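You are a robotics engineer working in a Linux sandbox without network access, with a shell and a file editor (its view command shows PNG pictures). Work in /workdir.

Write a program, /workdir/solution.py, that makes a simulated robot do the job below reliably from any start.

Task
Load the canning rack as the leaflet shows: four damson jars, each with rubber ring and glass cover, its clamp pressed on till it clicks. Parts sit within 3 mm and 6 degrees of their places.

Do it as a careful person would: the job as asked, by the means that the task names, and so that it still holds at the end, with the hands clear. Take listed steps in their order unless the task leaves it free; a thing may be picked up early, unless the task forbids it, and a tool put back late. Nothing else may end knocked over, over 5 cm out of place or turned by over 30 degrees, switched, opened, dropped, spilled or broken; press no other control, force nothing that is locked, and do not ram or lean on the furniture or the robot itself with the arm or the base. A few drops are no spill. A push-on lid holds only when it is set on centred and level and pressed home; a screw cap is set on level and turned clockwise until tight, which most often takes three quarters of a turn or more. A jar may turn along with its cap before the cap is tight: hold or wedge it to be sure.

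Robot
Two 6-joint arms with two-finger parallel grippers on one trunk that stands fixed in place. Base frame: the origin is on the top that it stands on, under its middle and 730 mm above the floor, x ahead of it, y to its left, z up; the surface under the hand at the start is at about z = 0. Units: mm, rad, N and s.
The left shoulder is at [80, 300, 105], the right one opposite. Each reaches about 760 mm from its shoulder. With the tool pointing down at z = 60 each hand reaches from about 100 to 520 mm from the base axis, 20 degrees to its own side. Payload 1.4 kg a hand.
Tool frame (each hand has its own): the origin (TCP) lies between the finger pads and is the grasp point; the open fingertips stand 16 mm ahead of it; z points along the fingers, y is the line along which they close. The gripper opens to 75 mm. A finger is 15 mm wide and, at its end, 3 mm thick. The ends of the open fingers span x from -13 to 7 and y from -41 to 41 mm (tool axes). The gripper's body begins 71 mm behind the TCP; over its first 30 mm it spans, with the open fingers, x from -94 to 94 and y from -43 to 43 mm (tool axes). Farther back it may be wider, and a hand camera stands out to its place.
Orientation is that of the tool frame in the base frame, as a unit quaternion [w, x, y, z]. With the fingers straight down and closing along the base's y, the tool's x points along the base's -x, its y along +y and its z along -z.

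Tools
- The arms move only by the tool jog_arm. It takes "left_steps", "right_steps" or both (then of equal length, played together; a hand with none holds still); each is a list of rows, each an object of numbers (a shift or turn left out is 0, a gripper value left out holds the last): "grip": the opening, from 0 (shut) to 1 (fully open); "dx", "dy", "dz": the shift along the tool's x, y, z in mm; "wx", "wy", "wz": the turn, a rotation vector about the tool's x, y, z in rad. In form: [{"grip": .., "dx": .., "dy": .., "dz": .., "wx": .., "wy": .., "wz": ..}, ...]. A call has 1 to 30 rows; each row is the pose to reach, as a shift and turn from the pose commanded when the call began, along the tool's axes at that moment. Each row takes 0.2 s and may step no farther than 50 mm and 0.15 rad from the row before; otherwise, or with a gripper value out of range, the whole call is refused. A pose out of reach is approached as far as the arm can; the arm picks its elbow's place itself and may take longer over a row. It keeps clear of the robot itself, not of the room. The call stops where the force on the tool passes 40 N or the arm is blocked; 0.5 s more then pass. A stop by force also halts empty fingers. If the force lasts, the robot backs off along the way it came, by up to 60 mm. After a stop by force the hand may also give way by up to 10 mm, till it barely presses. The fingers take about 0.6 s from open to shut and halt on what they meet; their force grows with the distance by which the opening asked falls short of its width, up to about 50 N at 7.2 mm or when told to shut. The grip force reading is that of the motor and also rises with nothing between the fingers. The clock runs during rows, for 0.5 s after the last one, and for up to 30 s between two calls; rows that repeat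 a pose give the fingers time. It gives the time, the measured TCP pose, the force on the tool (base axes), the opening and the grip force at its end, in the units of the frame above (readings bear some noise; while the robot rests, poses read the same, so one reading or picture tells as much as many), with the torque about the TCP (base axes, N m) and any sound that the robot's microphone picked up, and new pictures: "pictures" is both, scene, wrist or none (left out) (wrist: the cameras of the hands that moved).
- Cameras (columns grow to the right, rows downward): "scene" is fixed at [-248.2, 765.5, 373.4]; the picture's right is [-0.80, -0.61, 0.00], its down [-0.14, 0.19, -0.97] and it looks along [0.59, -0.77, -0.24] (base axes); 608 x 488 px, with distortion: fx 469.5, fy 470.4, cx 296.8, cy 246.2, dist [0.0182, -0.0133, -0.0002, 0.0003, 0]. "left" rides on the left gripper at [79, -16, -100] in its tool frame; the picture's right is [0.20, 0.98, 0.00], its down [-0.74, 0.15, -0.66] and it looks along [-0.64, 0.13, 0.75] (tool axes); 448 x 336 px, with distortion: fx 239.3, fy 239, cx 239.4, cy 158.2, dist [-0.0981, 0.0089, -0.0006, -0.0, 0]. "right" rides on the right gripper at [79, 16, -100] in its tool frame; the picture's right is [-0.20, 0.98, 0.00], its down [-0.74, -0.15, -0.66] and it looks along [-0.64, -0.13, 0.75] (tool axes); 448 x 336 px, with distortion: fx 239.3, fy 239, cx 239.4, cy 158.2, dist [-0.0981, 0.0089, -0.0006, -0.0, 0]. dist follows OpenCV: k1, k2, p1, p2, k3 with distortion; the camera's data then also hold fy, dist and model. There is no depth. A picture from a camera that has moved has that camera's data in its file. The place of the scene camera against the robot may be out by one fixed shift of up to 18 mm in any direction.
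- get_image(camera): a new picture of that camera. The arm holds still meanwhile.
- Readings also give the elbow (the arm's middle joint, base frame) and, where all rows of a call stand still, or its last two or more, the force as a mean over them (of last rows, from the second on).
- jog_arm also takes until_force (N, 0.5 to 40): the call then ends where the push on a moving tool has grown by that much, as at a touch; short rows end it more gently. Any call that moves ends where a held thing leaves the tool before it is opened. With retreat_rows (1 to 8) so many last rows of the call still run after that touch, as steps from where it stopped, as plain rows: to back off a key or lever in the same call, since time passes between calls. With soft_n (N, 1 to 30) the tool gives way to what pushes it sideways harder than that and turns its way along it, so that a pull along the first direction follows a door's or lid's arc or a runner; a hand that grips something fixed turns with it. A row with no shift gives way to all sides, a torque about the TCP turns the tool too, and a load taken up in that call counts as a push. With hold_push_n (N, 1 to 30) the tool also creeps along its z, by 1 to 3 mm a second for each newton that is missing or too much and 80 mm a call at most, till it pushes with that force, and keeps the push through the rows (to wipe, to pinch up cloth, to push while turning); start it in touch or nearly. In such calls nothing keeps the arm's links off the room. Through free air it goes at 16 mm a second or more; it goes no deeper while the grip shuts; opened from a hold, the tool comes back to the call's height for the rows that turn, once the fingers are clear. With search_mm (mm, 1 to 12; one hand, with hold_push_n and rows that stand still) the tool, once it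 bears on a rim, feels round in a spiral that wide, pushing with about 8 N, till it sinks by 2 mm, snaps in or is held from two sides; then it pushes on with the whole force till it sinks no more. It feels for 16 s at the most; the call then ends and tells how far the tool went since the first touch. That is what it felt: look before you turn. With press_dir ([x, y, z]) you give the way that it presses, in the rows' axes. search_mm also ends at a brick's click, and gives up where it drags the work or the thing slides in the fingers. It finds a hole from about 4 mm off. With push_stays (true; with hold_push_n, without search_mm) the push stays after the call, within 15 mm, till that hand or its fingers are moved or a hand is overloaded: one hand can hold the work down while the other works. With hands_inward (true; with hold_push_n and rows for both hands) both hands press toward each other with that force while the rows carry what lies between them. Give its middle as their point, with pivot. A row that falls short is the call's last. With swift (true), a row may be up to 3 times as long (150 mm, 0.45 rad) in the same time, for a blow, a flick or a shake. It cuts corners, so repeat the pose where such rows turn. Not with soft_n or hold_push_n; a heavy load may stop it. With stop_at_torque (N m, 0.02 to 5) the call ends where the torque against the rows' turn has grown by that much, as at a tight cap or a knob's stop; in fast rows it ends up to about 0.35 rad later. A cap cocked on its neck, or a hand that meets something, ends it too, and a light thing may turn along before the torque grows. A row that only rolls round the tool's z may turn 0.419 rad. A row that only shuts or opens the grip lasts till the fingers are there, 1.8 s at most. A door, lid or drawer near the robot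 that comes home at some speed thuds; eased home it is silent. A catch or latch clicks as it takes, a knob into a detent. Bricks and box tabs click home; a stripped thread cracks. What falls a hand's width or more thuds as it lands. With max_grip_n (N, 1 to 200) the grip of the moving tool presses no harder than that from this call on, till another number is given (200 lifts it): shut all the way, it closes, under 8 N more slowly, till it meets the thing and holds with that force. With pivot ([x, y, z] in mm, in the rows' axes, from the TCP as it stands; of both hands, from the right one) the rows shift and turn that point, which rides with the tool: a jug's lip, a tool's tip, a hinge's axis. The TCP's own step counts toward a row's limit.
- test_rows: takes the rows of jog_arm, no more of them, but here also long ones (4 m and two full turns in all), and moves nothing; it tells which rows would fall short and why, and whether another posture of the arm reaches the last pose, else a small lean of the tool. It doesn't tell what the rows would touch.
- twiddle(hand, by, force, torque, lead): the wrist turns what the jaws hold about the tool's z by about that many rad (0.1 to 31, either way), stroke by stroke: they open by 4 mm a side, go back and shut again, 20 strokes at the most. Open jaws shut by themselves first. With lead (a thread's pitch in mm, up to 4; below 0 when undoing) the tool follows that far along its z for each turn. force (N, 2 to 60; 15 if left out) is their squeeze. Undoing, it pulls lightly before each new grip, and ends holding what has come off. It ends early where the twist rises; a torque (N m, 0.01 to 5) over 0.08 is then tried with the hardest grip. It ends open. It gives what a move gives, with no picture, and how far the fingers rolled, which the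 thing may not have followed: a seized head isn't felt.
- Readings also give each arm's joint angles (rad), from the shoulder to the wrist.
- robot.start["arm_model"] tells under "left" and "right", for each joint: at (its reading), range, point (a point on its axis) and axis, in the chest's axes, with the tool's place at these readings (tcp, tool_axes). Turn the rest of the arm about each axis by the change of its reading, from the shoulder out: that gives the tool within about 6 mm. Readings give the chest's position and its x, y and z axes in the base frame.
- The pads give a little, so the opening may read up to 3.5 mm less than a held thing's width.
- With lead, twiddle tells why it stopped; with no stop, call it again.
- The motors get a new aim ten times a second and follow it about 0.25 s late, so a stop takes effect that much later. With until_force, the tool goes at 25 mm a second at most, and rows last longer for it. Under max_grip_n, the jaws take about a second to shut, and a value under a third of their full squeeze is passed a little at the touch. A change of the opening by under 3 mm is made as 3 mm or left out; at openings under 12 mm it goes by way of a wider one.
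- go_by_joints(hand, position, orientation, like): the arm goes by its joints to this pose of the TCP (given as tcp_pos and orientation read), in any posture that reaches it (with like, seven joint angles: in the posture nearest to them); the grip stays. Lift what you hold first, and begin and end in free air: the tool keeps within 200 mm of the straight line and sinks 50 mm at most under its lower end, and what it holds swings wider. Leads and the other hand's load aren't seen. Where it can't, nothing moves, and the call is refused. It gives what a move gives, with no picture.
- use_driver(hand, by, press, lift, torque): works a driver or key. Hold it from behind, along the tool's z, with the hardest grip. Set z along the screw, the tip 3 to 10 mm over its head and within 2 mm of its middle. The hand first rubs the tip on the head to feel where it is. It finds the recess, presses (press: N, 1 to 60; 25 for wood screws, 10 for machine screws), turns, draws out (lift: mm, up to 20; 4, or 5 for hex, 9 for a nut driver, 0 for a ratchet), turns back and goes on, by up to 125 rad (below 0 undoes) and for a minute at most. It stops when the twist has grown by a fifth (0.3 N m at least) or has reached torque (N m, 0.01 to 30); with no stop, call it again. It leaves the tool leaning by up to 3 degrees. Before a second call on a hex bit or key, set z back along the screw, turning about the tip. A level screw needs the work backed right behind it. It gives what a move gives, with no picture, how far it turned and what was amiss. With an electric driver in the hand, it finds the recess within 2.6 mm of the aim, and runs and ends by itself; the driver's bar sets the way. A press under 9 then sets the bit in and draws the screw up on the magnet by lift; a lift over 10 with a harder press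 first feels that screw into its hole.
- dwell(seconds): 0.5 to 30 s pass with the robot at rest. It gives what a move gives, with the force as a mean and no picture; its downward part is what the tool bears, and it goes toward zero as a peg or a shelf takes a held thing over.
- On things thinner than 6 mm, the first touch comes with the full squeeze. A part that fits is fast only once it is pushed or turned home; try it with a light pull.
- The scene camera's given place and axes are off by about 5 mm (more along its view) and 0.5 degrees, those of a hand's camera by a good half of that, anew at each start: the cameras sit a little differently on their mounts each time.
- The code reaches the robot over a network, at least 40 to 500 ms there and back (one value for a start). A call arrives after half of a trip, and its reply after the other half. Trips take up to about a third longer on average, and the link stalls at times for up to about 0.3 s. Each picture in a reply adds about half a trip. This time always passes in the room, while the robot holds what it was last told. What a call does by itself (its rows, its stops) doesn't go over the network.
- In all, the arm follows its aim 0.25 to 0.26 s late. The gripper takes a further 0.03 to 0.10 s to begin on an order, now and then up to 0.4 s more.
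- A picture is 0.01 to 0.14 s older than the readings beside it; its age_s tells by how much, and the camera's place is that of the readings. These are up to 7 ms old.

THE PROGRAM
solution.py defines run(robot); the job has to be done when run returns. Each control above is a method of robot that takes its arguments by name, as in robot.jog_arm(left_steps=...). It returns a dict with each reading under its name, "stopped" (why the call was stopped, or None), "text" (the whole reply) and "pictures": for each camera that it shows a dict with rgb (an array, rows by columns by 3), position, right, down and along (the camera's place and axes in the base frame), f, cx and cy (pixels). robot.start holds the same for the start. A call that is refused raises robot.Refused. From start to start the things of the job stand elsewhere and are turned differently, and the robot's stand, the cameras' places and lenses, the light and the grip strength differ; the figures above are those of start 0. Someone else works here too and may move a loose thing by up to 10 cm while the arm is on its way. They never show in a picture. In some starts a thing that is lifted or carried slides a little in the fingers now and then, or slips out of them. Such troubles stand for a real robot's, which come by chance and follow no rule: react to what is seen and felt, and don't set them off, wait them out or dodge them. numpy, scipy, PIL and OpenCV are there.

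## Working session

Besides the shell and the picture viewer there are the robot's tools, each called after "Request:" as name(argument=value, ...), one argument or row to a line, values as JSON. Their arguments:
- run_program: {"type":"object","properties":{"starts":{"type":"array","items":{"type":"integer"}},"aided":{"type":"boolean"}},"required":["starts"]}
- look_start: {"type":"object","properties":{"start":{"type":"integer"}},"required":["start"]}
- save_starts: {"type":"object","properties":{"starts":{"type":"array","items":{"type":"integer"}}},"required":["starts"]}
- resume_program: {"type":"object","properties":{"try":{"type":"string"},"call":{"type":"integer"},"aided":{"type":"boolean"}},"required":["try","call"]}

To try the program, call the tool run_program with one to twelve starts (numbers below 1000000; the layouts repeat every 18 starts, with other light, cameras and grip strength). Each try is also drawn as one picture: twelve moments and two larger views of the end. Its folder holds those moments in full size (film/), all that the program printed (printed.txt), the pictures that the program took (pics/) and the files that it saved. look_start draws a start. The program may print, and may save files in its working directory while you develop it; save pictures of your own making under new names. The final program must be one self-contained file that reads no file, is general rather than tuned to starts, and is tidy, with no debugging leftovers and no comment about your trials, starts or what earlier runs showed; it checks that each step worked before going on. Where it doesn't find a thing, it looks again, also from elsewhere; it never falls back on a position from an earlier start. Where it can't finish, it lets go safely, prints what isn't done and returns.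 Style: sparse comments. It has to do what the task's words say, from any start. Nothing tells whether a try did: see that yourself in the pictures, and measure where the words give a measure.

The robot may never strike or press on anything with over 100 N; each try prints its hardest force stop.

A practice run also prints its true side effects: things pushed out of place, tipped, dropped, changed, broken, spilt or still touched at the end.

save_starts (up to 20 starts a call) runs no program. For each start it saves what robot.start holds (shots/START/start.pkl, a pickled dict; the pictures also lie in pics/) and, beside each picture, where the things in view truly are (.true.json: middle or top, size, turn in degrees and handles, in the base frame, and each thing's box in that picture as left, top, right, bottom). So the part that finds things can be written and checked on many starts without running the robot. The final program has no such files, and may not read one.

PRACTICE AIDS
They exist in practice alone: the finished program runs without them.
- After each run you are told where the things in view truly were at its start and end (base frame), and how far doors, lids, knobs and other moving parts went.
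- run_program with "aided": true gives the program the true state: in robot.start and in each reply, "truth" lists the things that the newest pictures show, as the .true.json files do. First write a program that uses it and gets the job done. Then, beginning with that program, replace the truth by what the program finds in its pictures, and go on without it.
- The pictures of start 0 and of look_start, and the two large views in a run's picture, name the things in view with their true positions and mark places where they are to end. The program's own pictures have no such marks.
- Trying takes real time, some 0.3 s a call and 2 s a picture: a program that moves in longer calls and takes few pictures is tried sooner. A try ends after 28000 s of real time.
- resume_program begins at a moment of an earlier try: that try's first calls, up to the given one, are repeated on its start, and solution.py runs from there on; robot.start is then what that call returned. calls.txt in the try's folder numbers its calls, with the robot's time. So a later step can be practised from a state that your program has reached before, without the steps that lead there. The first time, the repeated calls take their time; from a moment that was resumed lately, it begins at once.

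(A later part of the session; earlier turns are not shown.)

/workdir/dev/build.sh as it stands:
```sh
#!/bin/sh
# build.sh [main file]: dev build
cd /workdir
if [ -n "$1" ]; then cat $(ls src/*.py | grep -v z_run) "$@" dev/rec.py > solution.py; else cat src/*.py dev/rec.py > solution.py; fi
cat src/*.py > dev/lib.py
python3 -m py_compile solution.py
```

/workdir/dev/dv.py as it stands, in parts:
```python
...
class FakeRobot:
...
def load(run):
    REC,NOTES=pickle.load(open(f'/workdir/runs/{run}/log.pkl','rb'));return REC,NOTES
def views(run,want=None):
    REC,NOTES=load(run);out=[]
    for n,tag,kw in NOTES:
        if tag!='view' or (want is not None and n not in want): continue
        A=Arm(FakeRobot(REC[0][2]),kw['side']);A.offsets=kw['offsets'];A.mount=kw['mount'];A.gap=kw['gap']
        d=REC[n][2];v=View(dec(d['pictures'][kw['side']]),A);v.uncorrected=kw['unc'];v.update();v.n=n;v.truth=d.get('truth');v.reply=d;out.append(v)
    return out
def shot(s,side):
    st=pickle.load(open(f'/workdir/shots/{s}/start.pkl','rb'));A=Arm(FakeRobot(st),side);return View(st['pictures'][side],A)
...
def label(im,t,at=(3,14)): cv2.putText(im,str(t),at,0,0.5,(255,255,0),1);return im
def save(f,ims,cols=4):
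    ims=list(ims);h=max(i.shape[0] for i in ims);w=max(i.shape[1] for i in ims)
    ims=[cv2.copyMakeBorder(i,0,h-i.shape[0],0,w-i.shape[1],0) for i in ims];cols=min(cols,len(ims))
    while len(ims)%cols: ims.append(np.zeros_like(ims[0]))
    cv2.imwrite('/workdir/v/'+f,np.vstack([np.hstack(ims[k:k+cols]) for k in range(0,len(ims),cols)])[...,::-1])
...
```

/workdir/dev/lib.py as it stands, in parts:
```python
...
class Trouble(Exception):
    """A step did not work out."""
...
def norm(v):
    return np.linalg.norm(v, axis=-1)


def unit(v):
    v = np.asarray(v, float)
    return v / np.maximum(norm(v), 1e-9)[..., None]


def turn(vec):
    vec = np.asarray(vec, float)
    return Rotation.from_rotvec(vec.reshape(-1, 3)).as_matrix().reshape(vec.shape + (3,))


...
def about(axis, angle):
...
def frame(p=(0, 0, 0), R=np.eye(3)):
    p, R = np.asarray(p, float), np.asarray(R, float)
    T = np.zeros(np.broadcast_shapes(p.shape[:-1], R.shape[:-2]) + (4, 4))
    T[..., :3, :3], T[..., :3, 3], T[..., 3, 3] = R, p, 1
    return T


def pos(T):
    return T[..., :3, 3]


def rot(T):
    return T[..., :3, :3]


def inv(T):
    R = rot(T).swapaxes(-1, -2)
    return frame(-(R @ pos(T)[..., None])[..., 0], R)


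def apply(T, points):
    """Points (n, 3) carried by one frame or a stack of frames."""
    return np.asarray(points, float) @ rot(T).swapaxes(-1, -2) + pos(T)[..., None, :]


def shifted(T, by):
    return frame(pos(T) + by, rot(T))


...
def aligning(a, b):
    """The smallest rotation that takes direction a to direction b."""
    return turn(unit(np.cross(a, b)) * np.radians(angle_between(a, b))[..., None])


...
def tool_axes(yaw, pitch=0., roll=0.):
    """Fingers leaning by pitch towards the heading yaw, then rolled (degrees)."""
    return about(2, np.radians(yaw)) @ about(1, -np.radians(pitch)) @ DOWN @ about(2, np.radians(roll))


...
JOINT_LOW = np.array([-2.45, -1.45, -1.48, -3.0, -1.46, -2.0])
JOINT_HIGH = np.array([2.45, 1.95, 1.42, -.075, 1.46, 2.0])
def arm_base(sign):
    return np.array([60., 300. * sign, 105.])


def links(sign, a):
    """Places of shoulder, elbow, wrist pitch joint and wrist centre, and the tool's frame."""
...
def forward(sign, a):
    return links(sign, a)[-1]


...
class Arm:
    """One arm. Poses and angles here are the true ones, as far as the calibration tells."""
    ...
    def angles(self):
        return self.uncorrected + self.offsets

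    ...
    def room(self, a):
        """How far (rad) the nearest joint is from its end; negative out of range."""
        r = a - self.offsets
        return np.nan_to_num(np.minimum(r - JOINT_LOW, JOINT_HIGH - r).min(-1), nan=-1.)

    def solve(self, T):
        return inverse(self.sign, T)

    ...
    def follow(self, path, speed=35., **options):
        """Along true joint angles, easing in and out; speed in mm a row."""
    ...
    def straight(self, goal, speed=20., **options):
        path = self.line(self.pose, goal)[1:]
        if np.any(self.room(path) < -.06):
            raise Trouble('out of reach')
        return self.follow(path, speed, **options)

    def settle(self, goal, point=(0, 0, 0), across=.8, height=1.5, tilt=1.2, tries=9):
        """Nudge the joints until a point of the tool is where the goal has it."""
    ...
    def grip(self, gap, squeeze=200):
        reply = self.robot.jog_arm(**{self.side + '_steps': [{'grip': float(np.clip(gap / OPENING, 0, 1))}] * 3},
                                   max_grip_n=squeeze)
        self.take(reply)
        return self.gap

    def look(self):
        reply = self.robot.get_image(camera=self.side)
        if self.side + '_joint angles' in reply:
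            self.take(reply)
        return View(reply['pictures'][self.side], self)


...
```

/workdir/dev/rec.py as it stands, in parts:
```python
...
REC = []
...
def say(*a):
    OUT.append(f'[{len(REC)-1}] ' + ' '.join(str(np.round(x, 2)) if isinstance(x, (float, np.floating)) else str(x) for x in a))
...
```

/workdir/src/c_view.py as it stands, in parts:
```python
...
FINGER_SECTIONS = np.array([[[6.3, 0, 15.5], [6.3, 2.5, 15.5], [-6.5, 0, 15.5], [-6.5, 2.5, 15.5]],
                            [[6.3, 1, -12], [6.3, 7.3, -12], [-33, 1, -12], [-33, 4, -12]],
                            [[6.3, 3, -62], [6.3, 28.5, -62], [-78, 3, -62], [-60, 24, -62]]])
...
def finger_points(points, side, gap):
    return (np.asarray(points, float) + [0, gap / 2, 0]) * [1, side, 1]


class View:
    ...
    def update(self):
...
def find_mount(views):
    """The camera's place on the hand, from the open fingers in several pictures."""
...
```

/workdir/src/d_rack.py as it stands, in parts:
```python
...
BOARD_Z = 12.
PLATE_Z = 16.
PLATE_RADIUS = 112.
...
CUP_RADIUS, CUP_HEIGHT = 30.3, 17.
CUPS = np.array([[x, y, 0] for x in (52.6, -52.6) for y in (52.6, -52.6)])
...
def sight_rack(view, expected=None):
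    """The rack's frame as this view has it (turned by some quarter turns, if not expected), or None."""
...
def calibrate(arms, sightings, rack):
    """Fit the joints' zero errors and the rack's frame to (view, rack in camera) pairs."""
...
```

```bash
cd /workdir
cat > src/e_room.py <<'E'


# ------------------------------------------------------------ keeping clear

class Solid:
    """A box with rounded upright edges; with no half sides, a cylinder."""

    def __init__(self, T, low, high, radius=0., half=(0, 0)):
        self.back = inv(T @ frame([0, 0, (low + high) / 2]))
        self.height, self.radius, self.half = (high - low) / 2, radius, np.array(half, float)

    def distance(self, points):
        p = np.abs(points @ rot(self.back).T + pos(self.back))
        q = p[..., :2] - self.half
        side = norm(np.maximum(q, 0)) + np.minimum(q.max(-1), 0) - self.radius
        end = p[..., 2] - self.height
        return np.hypot(np.maximum(side, 0), np.maximum(end, 0)) + np.minimum(np.maximum(side, end), 0)


def hand_balls(gap):
    """Balls (x, y, z, radius) that fill the hand, in the tool's frame."""
    sections = np.r_[np.linspace(*FINGER_SECTIONS[:2], 5), np.linspace(*FINGER_SECTIONS[1:], 5)[1:]]
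    skin = np.linspace(sections[:, :2], sections[:, 2:], 5).reshape(-1, 3)
    fingers = np.concatenate([finger_points(skin, side, gap) for side in (-1, 1)])
    body = [[x, y, -84, 20] for x in (-76, -44, -12) for y in np.linspace(-1, 1, 4) * max(gap / 2 + 8, 26)]
    return np.r_[np.c_[fingers, np.zeros(len(fingers))], body, [[-44, 0, -120, 36], [15, 0, -118, 16], [45, 0, -116, 16]]]


def arm_balls(arm, a, gap, extra=None):
    """Centres (..., n, 3) and radii of balls that fill an arm and what it holds."""
    shoulder, elbow, pitch, centre, ahead, T = links(arm.sign, a)
    hand = np.r_[hand_balls(gap), [np.r_[pos(arm.nominal_mount) - 10 * arm.nominal_mount[:3, 2], 25]]]
    if extra is not None:
        hand = np.r_[hand, extra]
    big = [(centre, 40), (centre + 45 * ahead, 38), ((centre + pitch) / 2 + 40 * ahead, 38), (pitch, 42)]
    big += [(elbow + u * (pitch - elbow), 45) for u in (0, .25, .5, .75)]
    big += [(shoulder + u * (elbow - shoulder), 42) for u in (.3, .55, .8)]
    return (np.concatenate([apply(T, hand[:, :3]), np.stack([b[0] for b in big], -2)], -2),
            np.r_[hand[:, 3], [b[1] for b in big]])


def own_base_distance(arm, centres, radii):
    post = Solid(frame(arm_base(arm.sign)), -105, 50, 52)
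    return (post.distance(centres[..., :-3, :]) - radii[:-3]).min(-1)


class Space:
    """What one arm has to keep clear of."""

    def __init__(self, arm, solids, other, gap=None, held=None):
        self.arm, self.solids, self.held = arm, solids, held
        self.gap = arm.gap if gap is None else gap
        centres, radii = arm_balls(other, other.angles, other.gap)
        self.other = np.c_[centres, radii + 12][radii > 0]

    def clearance(self, a):
        centres, radii = arm_balls(self.arm, np.nan_to_num(a), self.gap, self.held)
        clear = own_base_distance(self.arm, centres, radii)
        flat = centres.reshape(-1, 3)
        middle = (flat.min(0) + flat.max(0)) / 2
        span = norm(flat - middle).max() + 100
        for solid in self.solids:
            if solid.distance(middle) < span:
                clear = np.minimum(clear, (solid.distance(centres) - radii).min(-1))
        big = centres[..., radii > 0, None, :]
        apart = norm(big - self.other[:, :3]) - radii[radii > 0, None] - self.other[:, 3]
        return np.where(np.isnan(a).any(-1), -99, np.minimum(clear, apart.min((-1, -2))))

    def passable(self, corners, margin, ends):
        """Whether a chain of joint poses keeps the margin, less near ends that are tighter."""
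        path = joint_path(corners)
        tips = pos(forward(self.arm.sign, path))
        need = np.full(len(path), float(margin))
        for end, clear in ends:
            need = np.minimum(need, clear - 1.5 + .35 * norm(tips - end))
        return all(np.all(self.clearance(path[k::3]) > need[k::3]) for k in (1, 0, 2) if k < len(path))

    def route(self, start, goal, margin=16., rng=None):
        """Joint poses leading from start to goal, or None."""
        ends = [(pos(forward(self.arm.sign, a)), float(self.clearance(a))) for a in (start, goal)]

        def raised(a, lift, fold):
            b = a + np.array([0, -lift - fold, fold * .8, .2 * fold + .6 * lift, 0, 0])
            return np.clip(b, JOINT_LOW + self.arm.offsets + .05, JOINT_HIGH + self.arm.offsets - .05)

        tries = [[start, goal]]
        for fold, lift in sorted(product((0, .2, .45), (.08, .16, .26, .4, .6)), key=lambda t: 1.5 * t[0] + t[1]):
            tries += [[start, raised(start, lift, fold), raised(goal, lift, fold), goal]]
        for corners in tries:
            if self.passable(corners, margin, ends):
                return joint_path(corners)
        rng = rng or np.random.default_rng(0)
        for _ in range(80):
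            a, b = (raised(end, rng.uniform(.05, .5), rng.uniform(-.2, .4)) for end in (start, goal))
            via = raised((a + b) / 2 + rng.normal(0, .25, 6), rng.uniform(0, .4), 0)
            if self.passable([start, a, via, b, goal], margin, ends):
                return joint_path([start, a, via, b, goal])
        return None


def joint_path(corners, step=.025):
    return np.concatenate([np.linspace(a, b, 1 + int(np.abs(b - a).max() / step), endpoint=False)
                           for a, b in zip(corners, corners[1:])] + [[corners[-1]]])
E
python3 - <<'E'
import pickle,json,glob,numpy as np
for s in range(18):
    seen={}
    for f in sorted(glob.glob(f'/workdir/shots/{s}/pics/*.true.json')):
        for t in json.load(open(f))['things']: seen[t['name'],tuple(t['centre'])]=t
    r=np.array([k[1] for k in seen if 'rubber' in k[0]]);C=np.array([r[:,0].max()-15,r[:,1].max()+190])
    print(s,C.astype(int),'J',' '.join('(%d,%d,%d t%d y%d)'%(*t['centre'],t['tilt'],t['yaw']) for t in seen.values() if t['name']=='damson jar'))
    print('    C',' '.join('(%d,%d,%d t%d y%d)'%(*t['centre'],t['tilt'],t['yaw']) for t in seen.values() if t['name']=='spring clamp'))
E
```

```text
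0 [ 377 -100] J (183,224,40 t16 y38) (148,-60,28 t88 y82) (405,87,47 t0 y-143) (495,296,47 t0 y-84)
    C (219,-491,19 t90 y157) (369,-476,19 t90 y-55) (548,-433,17 t91 y2) (461,-389,19 t90 y85)
1 [327 -50] J (117,-19,35 t0 y-143) (132,151,40 t15 y-158) (327,118,47 t0 y1) (316,252,47 t0 y-25)
    C (171,-145,19 t90 y96) (494,-350,19 t90 y-119) (421,-310,19 t90 y-23) (411,-218,19 t90 y53)
2 [377   0] J (147,124,28 t88 y91) (392,195,47 t0 y-81) (369,305,47 t0 y-69)
    C (237,-346,19 t90 y150) (491,-453,19 t90 y135) (503,-146,19 t90 y-173) (516,-299,19 t90 y-179)
3 [377 100] J (150,50,28 t88 y-86) (143,382,28 t88 y94) (392,295,47 t0 y-81) (413,410,47 t0 y86)
    C (205,-376,17 t180 y10) (517,-250,19 t90 y117) (570,-82,17 t180 y112) (535,42,19 t90 y146)
4 [377   0] J (180,-7,35 t0 y-149) (257,281,47 t0 y175) (392,195,47 t0 y-81) (392,295,47 t0 y-69)
    C (163,-159,7 t90 y-85) (366,-432,19 t90 y76) (446,-416,19 t90 y-12) (485,-362,19 t90 y-151)
5 [377   0] J (215,193,47 t0 y147) (143,69,28 t88 y93) (401,248,47 t0 y-128) (363,490,40 t15 y-8)
    C (177,-371,7 t90 y7) (403,-397,19 t90 y-70) (544,-253,19 t110 y123) (474,-334,19 t90 y-165)
6 [ 377 -100] J (140,-45,28 t88 y170) (180,195,39 t13 y97) (392,95,47 t0 y-81) (407,186,47 t0 y-49)
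    C (166,-359,7 t90 y66) (493,-289,19 t90 y-127) (520,-466,19 t90 y-108) (529,-391,19 t90 y-61)
7 [ 377 -100] J (184,11,35 t0 y73) (273,108,47 t0 y-178) (494,285,47 t0 y-146) (397,70,47 t0 y14)
    C (192,-203,14 t98 y-42) (447,-310,19 t90 y87) (496,-540,19 t90 y20) (536,-298,19 t90 y-151)
8 [327 -50] J (122,-85,35 t0 y1) (103,95,28 t88 y-92) (319,145,47 t0 y-114) (342,245,47 t0 y-69)
    C (134,-484,15 t99 y-1) (405,-213,19 t90 y110) (462,-295,19 t90 y-167) (438,-513,18 t109 y36)
9 [ 377 -200] J (151,275,28 t88 y-91) (145,128,28 t88 y-88) (375,-13,47 t0 y-165) (392,95,47 t0 y-69)
    C (176,-604,7 t90 y-88) (332,-595,29 t0 y-90) (460,-569,19 t90 y100) (535,-566,19 t90 y166)
10 [ 377 -200] J (180,73,40 t14 y-118) (292,95,47 t0 y-93) (443,337,28 t88 y1) (401,18,47 t0 y-13)
    C (232,-444,19 t90 y-87) (497,-655,19 t90 y-117) (472,-514,19 t90 y119) (480,-382,19 t90 y135)
11 [ 377 -200] J (177,58,35 t0 y30) (184,154,40 t16 y105) (392,-5,47 t0 y-81) (392,95,47 t0 y-69)
    C (192,-350,15 t99 y-152) (496,-445,19 t90 y-111) (432,-586,19 t90 y-38) (542,-635,19 t90 y-14)
12 [377  50] J (143,449,28 t88 y-92) (144,70,28 t88 y-90) (473,489,47 t0 y-160) (408,339,47 t0 y-33)
    C (208,-253,18 t94 y-167) (544,-357,19 t90 y-24) (461,-326,19 t90 y-101) (476,-145,19 t90 y-24)
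13 [377 -50] J (166,66,35 t0 y-38) (252,258,47 t0 y44) (378,158,47 t0 y70) (483,377,47 t0 y-148)
    C (194,-174,16 t91 y22) (488,-321,19 t90 y172) (531,-248,19 t90 y124) (390,-505,19 t90 y95)
14 [377  50] J (148,444,28 t88 y82) (147,241,28 t88 y84) (473,500,47 t0 y2) (404,361,47 t0 y22)
    C (192,-239,14 t76 y110) (374,-420,15 t122 y2) (501,-337,19 t90 y-156) (461,-199,19 t90 y120)
15 [377   0] J (215,196,47 t0 y101) (185,101,40 t16 y97) (377,206,47 t0 y-4) (392,295,47 t0 y-69)
    C (223,-140,19 t90 y-87) (549,-389,17 t95 y16) (463,-253,19 t90 y-107) (355,-401,19 t90 y155)
16 [ 377 -200] J (168,74,35 t0 y-99) (287,-11,47 t0 y120) (405,3,47 t0 y-43) (487,185,47 t0 y-157)
    C (173,-398,7 t90 y-162) (512,-429,19 t90 y114) (336,-591,19 t90 y28) (509,-365,19 t90 y168)
17 [ 377 -100] J (218,70,47 t0 y-168) (180,204,39 t12 y-166) (406,70,47 t0 y102) (386,211,47 t0 y-56)
    C (199,-344,16 t84 y156) (433,-460,19 t90 y-166) (495,-362,19 t90 y136) (516,-524,19 t90 y-114)
```

```bash
cd /workdir && ls src && cat > src/g_bench.py <<'E'


# ---------------------------------------------------------------- the bench

BOARD_HALF = (177., 470.)
PARKED = np.radians([55., -42., 12., -25., 0., 0.])


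class Bench:
    """The robot with what it knows of the things before it."""

    def __init__(self, robot):
        self.arms = [Arm(robot, 'left'), Arm(robot, 'right')]
        self.rng = np.random.default_rng(1)
        self.rack = None
        self.things = []
        self.surveyed = False
        self.sightings = []

    def other(self, arm):
        return self.arms[arm is self.arms[0]]

    def solids(self, skip=()):
        solids = [Solid(frame(), -500, 0, 3000), Solid(frame(), 0, 900, 55)]
        solids += [Solid(frame(arm_base(arm.sign) * [1, 1, 0]), 0, 4, 0, (40, 102)) for arm in self.arms]
        if not self.surveyed:
            solids.append(Solid(frame(), 0, 100, 3000))
        if self.rack is None:
            return solids + [Solid(frame([800, 0, 0]), 0, 300, 0, (290, 900))]
        rack = self.rack
        solids.append(Solid(rack, -100, BOARD_Z - PLATE_Z, 0, BOARD_HALF))
        solids.append(Solid(rack, -8, CUP_HEIGHT, PLATE_RADIUS))
        solids += [Solid(rack @ frame([0, y, 0]), 0, 56 - PLATE_Z, 0, (32, 6)) for y in (-110, 110)]
        leaflet = rack @ frame([BOARD_HALF[0] - 4, 345, -PLATE_Z], about(1, .61))
        solids.append(Solid(leaflet @ frame([40, 0, 0]), -20, 335, 0, (40, 228)))
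        return solids + [thing.solid() for thing in self.things if thing not in skip]

    def space(self, arm, skip=(), gap=None):
        return Space(arm, self.solids(skip), self.other(arm), gap)

    def travel(self, arm, goal, space=None, speed=35.):
        """Through free air to the given joint angles."""
        for _ in range(3):
            path = (space or self.space(arm)).route(arm.angles, goal, rng=self.rng)
            if path is None:
                raise Trouble('no clear way')
            if arm.follow(path[1:] if len(path) > 1 else path, speed):
                return
        raise Trouble('the arm was stopped on its way')

    def park(self, arm):
        goal = PARKED * [arm.sign, 1, 1, 1, 1, 1]
        if np.abs(arm.angles - goal).max() > .1:
            self.travel(arm, goal)

    def vantages(self, arm, target, distance, slant=40., spread=(50, 25), count=3000, margin=25):
        """Joint poses from which the camera has the target in the clear part of its picture."""
        rng = self.rng
        heading, lean = rng.uniform(0, 2 * np.pi, count), np.radians(slant) * np.sqrt(rng.uniform(0, 1, count))
        ray = np.c_[np.sin(lean) * np.cos(heading), np.sin(lean) * np.sin(heading), -np.cos(lean)]
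        aim = unit(np.c_[rng.uniform(-1, 1, (count, 2)) * spread / 239 + [-.04, -.33], np.ones(count)])
        R = turn(ray * rng.uniform(0, 2 * np.pi, (count, 1))) @ aligning(aim, ray)
        a = arm.solve(frame(target - ray * rng.uniform(*distance, (count, 1)), R) @ inv(arm.mount))
        a = a[(arm.room(a) > .08) & (np.abs(a[:, 4]) < .8)][:300]
        return a[self.space(arm).clearance(a) > margin] if len(a) else a

    def look_from(self, arm, choices):
        """A view from the first of the joint poses that the arm can get to."""
        for a in choices[:5]:
            try:
                self.travel(arm, a)
                return arm.look()
            except Trouble:
                continue
        return None

    def note_rack(self, view):
        T = sight_rack(view, self.rack)
        if T is not None:
            self.sightings.append((view, inv(view.camera) @ T))
        return T

    def find_rack(self, arm):
        for x, y in product((360, 260, 460), (0, 180, -180, 360, -360)):
            choices = self.vantages(arm, np.array([x, y, PLATE_Z]), (230, 300))
            view = self.look_from(arm, choices[np.argsort(norm(choices - arm.angles))])
            T = view and sight_rack(view)
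            if T is not None:
                return max((T @ frame(R=about(2, k * np.pi / 2)) for k in range(4)), key=lambda F: F[0, 0])
        return None

    def tune(self):
        """Find the rack, and by it each arm's errors."""
        for arm in self.arms[::-1]:
            self.park(arm)
        views = []
        for arm in self.arms:
            if self.rack is None:
                T = self.find_rack(arm)
                if T is None:
                    self.park(arm)
                    continue
                self.rack = frame([T[0, 3], T[1, 3], PLATE_Z], about(2, np.arctan2(T[1, 0], T[0, 0])))
            choices = self.vantages(arm, pos(self.rack), (190, 290), 45)
            picked = [choices[np.argmin(norm(choices - arm.angles))]]
            while len(picked) < 7:
                apart = norm((choices[:, None] - picked) * [1, 2, 2, 1.5, 1, .5]).min(1)
                picked.append(choices[np.argsort(-apart)[len(choices) // 20]])
            own = []
            while picked:
                a = picked.pop(int(np.argmin(norm(picked - arm.angles))))
                own += filter(None, [self.look_from(arm, [a])])
            arm.mount, share = find_mount(own)
            for view in own:
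                view.update()
                self.note_rack(view)
            self.rack, error = calibrate(self.arms, self.sightings, self.rack)
            say('tune', arm.side, share, len(self.sightings), error, pos(self.rack), np.degrees(arm.offsets))
            self.park(arm)
            views += own
        for view in views:
            view.update()
        return views
E
sed -i 's/^PLATE_Z = 16\./PLATE_Z = 21./' src/d_rack.py
cat > dev/e7.py <<'E'


class Tr:
    def __init__(s,t):
        s.t=t;s.name=t['name'];s.c=np.array(t['centre'],float)
    def solid(s):
        if 'jar' in s.name and 'cover' not in s.name: return Solid(frame(s.c),-40,36,30 if s.t['tilt']<5 else 45)
        return Solid(frame(s.c),-30,15 if 'clamp' in s.name else 5,36 if 'clamp' in s.name else 29)
def alltruth():
    out={}
    for name,kw,d in REC:
        for t in d.get('truth') or []:
            if t['name'] in('damson jar','rubber sealing ring','glass jar cover','spring clamp'): out[t['name'],tuple(np.round(np.array(t['centre'])/8))]=t
    return [Tr(t) for t in out.values()]
def near(robot,name,p):
    L=[t for t in robot.truth if t['name']==name];t=min(L,key=lambda t:norm(np.array(t['centre'])-p));return t
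def tt(t): return f"{t['centre']} tilt {t['tilt']} yaw {t['yaw']} z {t['foot_top_z']} size {t['size']}"
def keep(B):
    say('STATE',repr([[np.round(a.offsets,5).tolist(),np.round(a.mount,5).tolist(),np.round(a.command,5).tolist()] for a in B.arms]+[np.round(B.rack,5).tolist()]))
def run(robot):
    B=Bench(robot);B.tune();B.things=alltruth();B.surveyed=True;keep(B)
    say(len(B.things))
    A=B.arms[0]
    for t in B.things:
        if t.name=='damson jar' and t.t['tilt']==0 and t.c[0]>300:
            G=frame(t.c+[0,0,70],tool_axes(np.degrees(np.arctan2(t.c[1]-300,t.c[0]-60)),5));B.travel(A,A.solve(G));A.settle(G);A.look()
            G=shifted(G,[0,0,-48]);A.straight(G,10);A.settle(G);A.look();say(pos(A.pose),tt(near(robot,t.name,t.c)))
            say(A.grip(0,25));A.look();say(pos(A.pose),tt(near(robot,t.name,t.c)))
            A.straight(shifted(G,[0,0,30]),10);A.look();say(pos(A.pose),tt(near(robot,t.name,t.c)))
            cup=apply(B.rack,CUPS)[0];G=frame(cup+[0,0,57+25],tool_axes(np.degrees(np.arctan2(cup[1]-300,cup[0]-60)),5))
            S=Space(A,B.solids([t]),B.other(A),held=np.array([[0,0,30,36],[0,0,0,36.]]))
            B.travel(A,A.solve(G),S);A.settle(G);A.look();say(cup,pos(A.pose),tt(near(robot,t.name,pos(A.pose))))
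            for k in range(6):
                G=shifted(G,[0,0,-5]);A.straight(G,5);A.look();say(pos(G),pos(A.pose),A.force,tt(near(robot,t.name,pos(A.pose))))
            A.grip(75);A.look();say(tt(near(robot,t.name,pos(A.pose))))
            A.straight(shifted(G,[0,0,60]),10);A.look();say(tt(near(robot,t.name,pos(A.pose))))
            break
E
dev/build.sh dev/e7.py && cd dev && python3 -c "
from dv import *
st=pickle.load(open('/workdir/shots/0/start.pkl','rb'));B=Bench(FakeRobot(st))
import time
for A in B.arms:
    g=PARKED*[A.sign,1,1,1,1,1];print(links(A.sign,g)[1:4],forward(A.sign,g),B.space(A).clearance(g),B.space(A).clearance(A.angles));t=time.time();r=B.space(A).route(A.angles,g);print(r is not None and len(r),time.time()-t,len(B.vantages(A,np.array([360,0,21.]),(230,300))),time.time()-t)
"
```

```text
a_kin.py
b_arm.py
c_view.py
d_rack.py
e_room.py
(array([-29.85, 171.68, 301.19]), array([ 74.64, 320.91, 475.65]), array([109.41, 370.56, 433.21])) [[ -0.33  -0.82   0.47 173.07]
 [ -0.47   0.57   0.67 461.48]
 [ -0.82   0.    -0.57 301.78]
 [  0.     0.     0.     1.  ]] 21.857070177809618 -17.716715374567684
49 0.010405302047729492 115 0.07645630836486816
(array([ -29.85, -171.68,  301.19]), array([  74.64, -320.91,  475.65]), array([ 109.41, -370.56,  433.21])) [[  -0.33    0.82    0.47  173.07]
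 [   0.47    0.57   -0.67 -461.48]
 [  -0.82    0.     -0.57  301.78]
 [   0.      0.      0.      1.  ]] 21.857070177809618 -19.798878842538954
49 0.01018667221069336 104 0.058542490005493164
```

```bash
cd /workdir && sed -i 's/^PARKED = .*/PARKED = np.radians([50., -26., 6., -30., 0., 0.])/' src/g_bench.py && dev/build.sh dev/e7.py
```

```text
(no output)
```

Request:
run_program(
  starts=[2],
  aided=true,
)

```text
start 2: the program ran to its end; ended at 105 s after 61 calls; force stops 0; side effects: jr jar3 is still touched; picture: runs/010_start2/film.png
truly, at the start (base frame, mm): damson jar middle [147.0, 124.0, 28.0], turned 91.0 degrees; rubber sealing ring middle [292.0, -190.0, 27.0], turned -90.0 degrees; glass jar cover middle [292.0, 395.0, 29.0], turned -90.0 degrees; rubber sealing ring middle [292.0, -285.0, 27.0], turned -90.0 degrees; glass jar cover middle [392.0, 395.0, 29.0], turned -90.0 degrees; damson jar middle [392.0, 195.0, 47.0], turned -81.0 degrees; rubber sealing ring middle [392.0, -190.0, 27.0], turned -90.0 degrees; glass jar cover middle [492.0, 295.0, 29.0], turned -90.0 degrees; damson jar middle [369.0, 305.0, 47.0], turned -69.0 degrees; rubber sealing ring middle [392.0, -285.0, 27.0], turned -90.0 degrees; glass jar cover middle [492.0, 195.0, 29.0], turned -90.0 degrees; spring clamp middle [237.0, -346.0, 19.0], turned 150.0 degrees; spring clamp middle [491.0, -453.0, 19.0], turned 135.0 degrees; spring clamp middle [503.0, -146.0, 19.0], turned -173.0 degrees; spring clamp middle [516.0, -299.0, 19.0], turned -179.0 degrees; canning leaflet middle [651.0, 355.0, 133.0], turned -90.0 degrees
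truly, at the end (base frame, mm): damson jar middle [147.0, 124.0, 28.0], turned 91.0 degrees; rubber sealing ring middle [292.0, -190.0, 27.0], turned -90.0 degrees; glass jar cover middle [292.0, 395.0, 29.0], turned -90.0 degrees; damson jar middle [175.0, 226.0, 35.0], turned -51.0 degrees; rubber sealing ring middle [292.0, -285.0, 27.0], turned -90.0 degrees; glass jar cover middle [392.0, 395.0, 29.0], turned -90.0 degrees; damson jar middle [458.0, 35.0, 72.0], turned -97.0 degrees; rubber sealing ring middle [392.0, -190.0, 27.0], turned -90.0 degrees; glass jar cover middle [492.0, 295.0, 29.0], turned -90.0 degrees; damson jar middle [369.0, 305.0, 47.0], turned -68.0 degrees; rubber sealing ring middle [392.0, -285.0, 27.0], turned -90.0 degrees; glass jar cover middle [492.0, 195.0, 29.0], turned -90.0 degrees; spring clamp middle [237.0, -346.0, 19.0], turned 150.0 degrees; spring clamp middle [491.0, -453.0, 19.0], turned 135.0 degrees; spring clamp middle [503.0, -146.0, 19.0], turned -173.0 degrees; spring clamp middle [516.0, -299.0, 19.0], turned -179.0 degrees
Traceback (most recent call last):
  File "solution.py", line 984, in run
    try: _run(Rec(robot))
         ~~~~^^^^^^^^^^^^
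  File "solution.py", line 945, in run
    G=shifted(G,[0,0,-5]);A.straight(G,5);A.look();say(pos(G),pos(A.pose),A.force,tt(near(robot,t.name,pos(A.pose))))
                          ~~~~~~~~~~^^^^^
  File "solution.py", line 321, in straight
    raise Trouble('out of reach')
<run_path>.Trouble: out of reach
```

```bash
cd /workdir && cat runs/010_start2/out.txt | cut -c1-250
```

```text
[19] tune left 0.98 7 0.96 [385.26   2.83  21.  ] [-0.17 -1.51 -0.25 -1.38  1.15  0.63]
[34] tune right 0.95 14 1.29 [382.09  -3.75  21.  ] [-0.5  -1.1  -0.18  0.7  -1.8  -4.24]
[35] STATE [[[-0.01903, -0.02044, -0.0112, -0.02451, 0.02186, 0.02118], [[0.2035, -0.73843, -0.64289, 76.77941], [0.97907, 0.15582, 0.13094, -17.20837], [0.00349, -0.65608, 0.75469, -99.72471], [0.0, 0.0, 0.0, 1.0]], [0.88878, -0.4503, 0.09922, -0.49
[35] 16
[46] [391.58 195.35  69.55] [392.0, 195.0, 47.0] tilt 0 yaw -81.0 z [12.0, 82.0] size [58.0, 58.0, 70.0]
[47] 56.8
[48] [389.77 195.92  69.73] [392.0, 196.0, 47.0] tilt 1 yaw -81.0 z [12.0, 83.0] size [58.0, 58.0, 70.0]
[50] [388.71 196.3   93.8 ] [391.0, 196.0, 71.0] tilt 1 yaw -81.0 z [35.0, 106.0] size [58.0, 58.0, 70.0]
[61] [435.51  48.02  21.  ] [452.26  35.73  93.98] [458.0, 35.0, 72.0] tilt 1 yaw -97.0 z [36.0, 108.0] size [58.0, 58.0, 70.0]
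Traceback (most recent call last):
  File "solution.py", line 984, in run
    try: _run(Rec(robot))
         ~~~~^^^^^^^^^^^^
  File "solution.py", line 945, in run
    G=shifted(G,[0,0,-5]);A.straight(G,5);A.look();say(pos(G),pos(A.pose),A.force,tt(near(robot,t.name,pos(A.pose))))
                          ~~~~~~~~~~^^^^^
  File "solution.py", line 321, in straight
    raise Trouble('out of reach')
<run_path>.Trouble: out of reach

cpu 2
```

```bash
cd /workdir && cat > dev/t.py <<'E'
from dv import *
REC,_=load('010_start2')
for n,(name,kw,d) in enumerate(REC):
    for t in d.get('truth') or []:
        if 'rack' in t['name'] or 'board' in t['name']: print(n,t)
V=views('010_start2')
save('a.png',[label(v.rgb.copy(),v.n) for v in V],4)
for n in range(50,62): print(n,REC[n][0],REC[n][2]['left_joint angles'],REC[n][2]['left_tcp_pos'],REC[n][2]['stopped'],REC[n][2]['text'][:100].replace('\n',' '))
E
cd dev && python3 t.py
```

```text
3 {'name': 'canning rack', 'centre': [377.0, 0.0, 34.0], 'size': [231.0, 224.0, 44.0], 'yaw': -90.0, 'tilt': 0, 'foot_top_z': [12.0, 56.0]}
4 {'name': 'canning rack', 'centre': [377.0, 0.0, 34.0], 'size': [231.0, 224.0, 44.0], 'yaw': -90.0, 'tilt': 0, 'foot_top_z': [12.0, 56.0]}
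5 {'name': 'canning rack', 'centre': [377.0, 0.0, 34.0], 'size': [231.0, 224.0, 44.0], 'yaw': -90.0, 'tilt': 0, 'foot_top_z': [12.0, 56.0]}
6 {'name': 'canning rack', 'centre': [377.0, 0.0, 34.0], 'size': [231.0, 224.0, 44.0], 'yaw': -90.0, 'tilt': 0, 'foot_top_z': [12.0, 56.0]}
7 {'name': 'canning rack', 'centre': [377.0, 0.0, 34.0], 'size': [231.0, 224.0, 44.0], 'yaw': -90.0, 'tilt': 0, 'foot_top_z': [12.0, 56.0]}
8 {'name': 'canning rack', 'centre': [377.0, 0.0, 34.0], 'size': [231.0, 224.0, 44.0], 'yaw': -90.0, 'tilt': 0, 'foot_top_z': [12.0, 56.0]}
9 {'name': 'canning rack', 'centre': [377.0, 0.0, 34.0], 'size': [231.0, 224.0, 44.0], 'yaw': -90.0, 'tilt': 0, 'foot_top_z': [12.0, 56.0]}
10 {'name': 'canning rack', 'centre': [377.0, 0.0, 34.0], 'size': [231.0, 224.0, 44.0], 'yaw': -90.0, 'tilt': 0, 'foot_top_z': [12.0, 56.0]}
11 {'name': 'canning rack', 'centre': [377.0, 0.0, 34.0], 'size': [231.0, 224.0, 44.0], 'yaw': -90.0, 'tilt': 0, 'foot_top_z': [12.0, 56.0]}
43 {'name': 'canning rack', 'centre': [377.0, 0.0, 34.0], 'size': [231.0, 224.0, 44.0], 'yaw': -90.0, 'tilt': 0, 'foot_top_z': [12.0, 56.0]}
44 {'name': 'canning rack', 'centre': [377.0, 0.0, 34.0], 'size': [231.0, 224.0, 44.0], 'yaw': -90.0, 'tilt': 0, 'foot_top_z': [12.0, 56.0]}
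45 {'name': 'canning rack', 'centre': [377.0, 0.0, 34.0], 'size': [231.0, 224.0, 44.0], 'yaw': -90.0, 'tilt': 0, 'foot_top_z': [12.0, 56.0]}
46 {'name': 'canning rack', 'centre': [377.0, 0.0, 34.0], 'size': [231.0, 224.0, 44.0], 'yaw': -90.0, 'tilt': 0, 'foot_top_z': [12.0, 56.0]}
47 {'name': 'canning rack', 'centre': [377.0, 0.0, 34.0], 'size': [231.0, 224.0, 44.0], 'yaw': -90.0, 'tilt': 0, 'foot_top_z': [12.0, 56.0]}
48 {'name': 'canning rack', 'centre': [377.0, 0.0, 34.0], 'size': [231.0, 224.0, 44.0], 'yaw': -90.0, 'tilt': 0, 'foot_top_z': [12.0, 56.0]}
49 {'name': 'canning rack', 'centre': [377.0, 0.0, 34.0], 'size': [231.0, 224.0, 44.0], 'yaw': -90.0, 'tilt': 0, 'foot_top_z': [12.0, 56.0]}
50 {'name': 'canning rack', 'centre': [377.0, 0.0, 34.0], 'size': [231.0, 224.0, 44.0], 'yaw': -90.0, 'tilt': 0, 'foot_top_z': [12.0, 56.0]}
51 {'name': 'canning rack', 'centre': [377.0, 0.0, 34.0], 'size': [231.0, 224.0, 44.0], 'yaw': -90.0, 'tilt': 0, 'foot_top_z': [12.0, 56.0]}
52 {'name': 'canning rack', 'centre': [377.0, 0.0, 34.0], 'size': [231.0, 224.0, 44.0], 'yaw': -90.0, 'tilt': 0, 'foot_top_z': [12.0, 56.0]}
53 {'name': 'canning rack', 'centre': [377.0, 0.0, 34.0], 'size': [231.0, 224.0, 44.0], 'yaw': -90.0, 'tilt': 0, 'foot_top_z': [12.0, 56.0]}
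54 {'name': 'canning rack', 'centre': [377.0, 0.0, 34.0], 'size': [231.0, 224.0, 44.0], 'yaw': -90.0, 'tilt': 0, 'foot_top_z': [12.0, 56.0]}
55 {'name': 'canning rack', 'centre': [377.0, 0.0, 34.0], 'size': [231.0, 224.0, 44.0], 'yaw': -90.0, 'tilt': 0, 'foot_top_z': [12.0, 56.0]}
56 {'name': 'canning rack', 'centre': [377.0, 0.0, 34.0], 'size': [231.0, 224.0, 44.0], 'yaw': -90.0, 'tilt': 0, 'foot_top_z': [12.0, 56.0]}
57 {'name': 'canning rack', 'centre': [377.0, 0.0, 34.0], 'size': [231.0, 224.0, 44.0], 'yaw': -90.0, 'tilt': 0, 'foot_top_z': [12.0, 56.0]}
58 {'name': 'canning rack', 'centre': [377.0, 0.0, 34.0], 'size': [231.0, 224.0, 44.0], 'yaw': -90.0, 'tilt': 0, 'foot_top_z': [12.0, 56.0]}
59 {'name': 'canning rack', 'centre': [377.0, 0.0, 34.0], 'size': [231.0, 224.0, 44.0], 'yaw': -90.0, 'tilt': 0, 'foot_top_z': [12.0, 56.0]}
60 {'name': 'canning rack', 'centre': [377.0, 0.0, 34.0], 'size': [231.0, 224.0, 44.0], 'yaw': -90.0, 'tilt': 0, 'foot_top_z': [12.0, 56.0]}
61 {'name': 'canning rack', 'centre': [377.0, 0.0, 34.0], 'size': [231.0, 224.0, 44.0], 'yaw': -90.0, 'tilt': 0, 'foot_top_z': [12.0, 56.0]}Traceback (most recent call last):
  File "/workdir/dev/t.py", line 8, in <module>
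    for n in range(50,62): print(n,REC[n][0],REC[n][2]['left_joint angles'],REC[n][2]['left_tcp_pos'],REC[n][2]['stopped'],REC[n][2]['text'][:100].replace('\n',' '))
                                             ~~~~~~~~~^^^^^^^^^^^^^^^^^^^^^
KeyError: 'left_joint angles'
```

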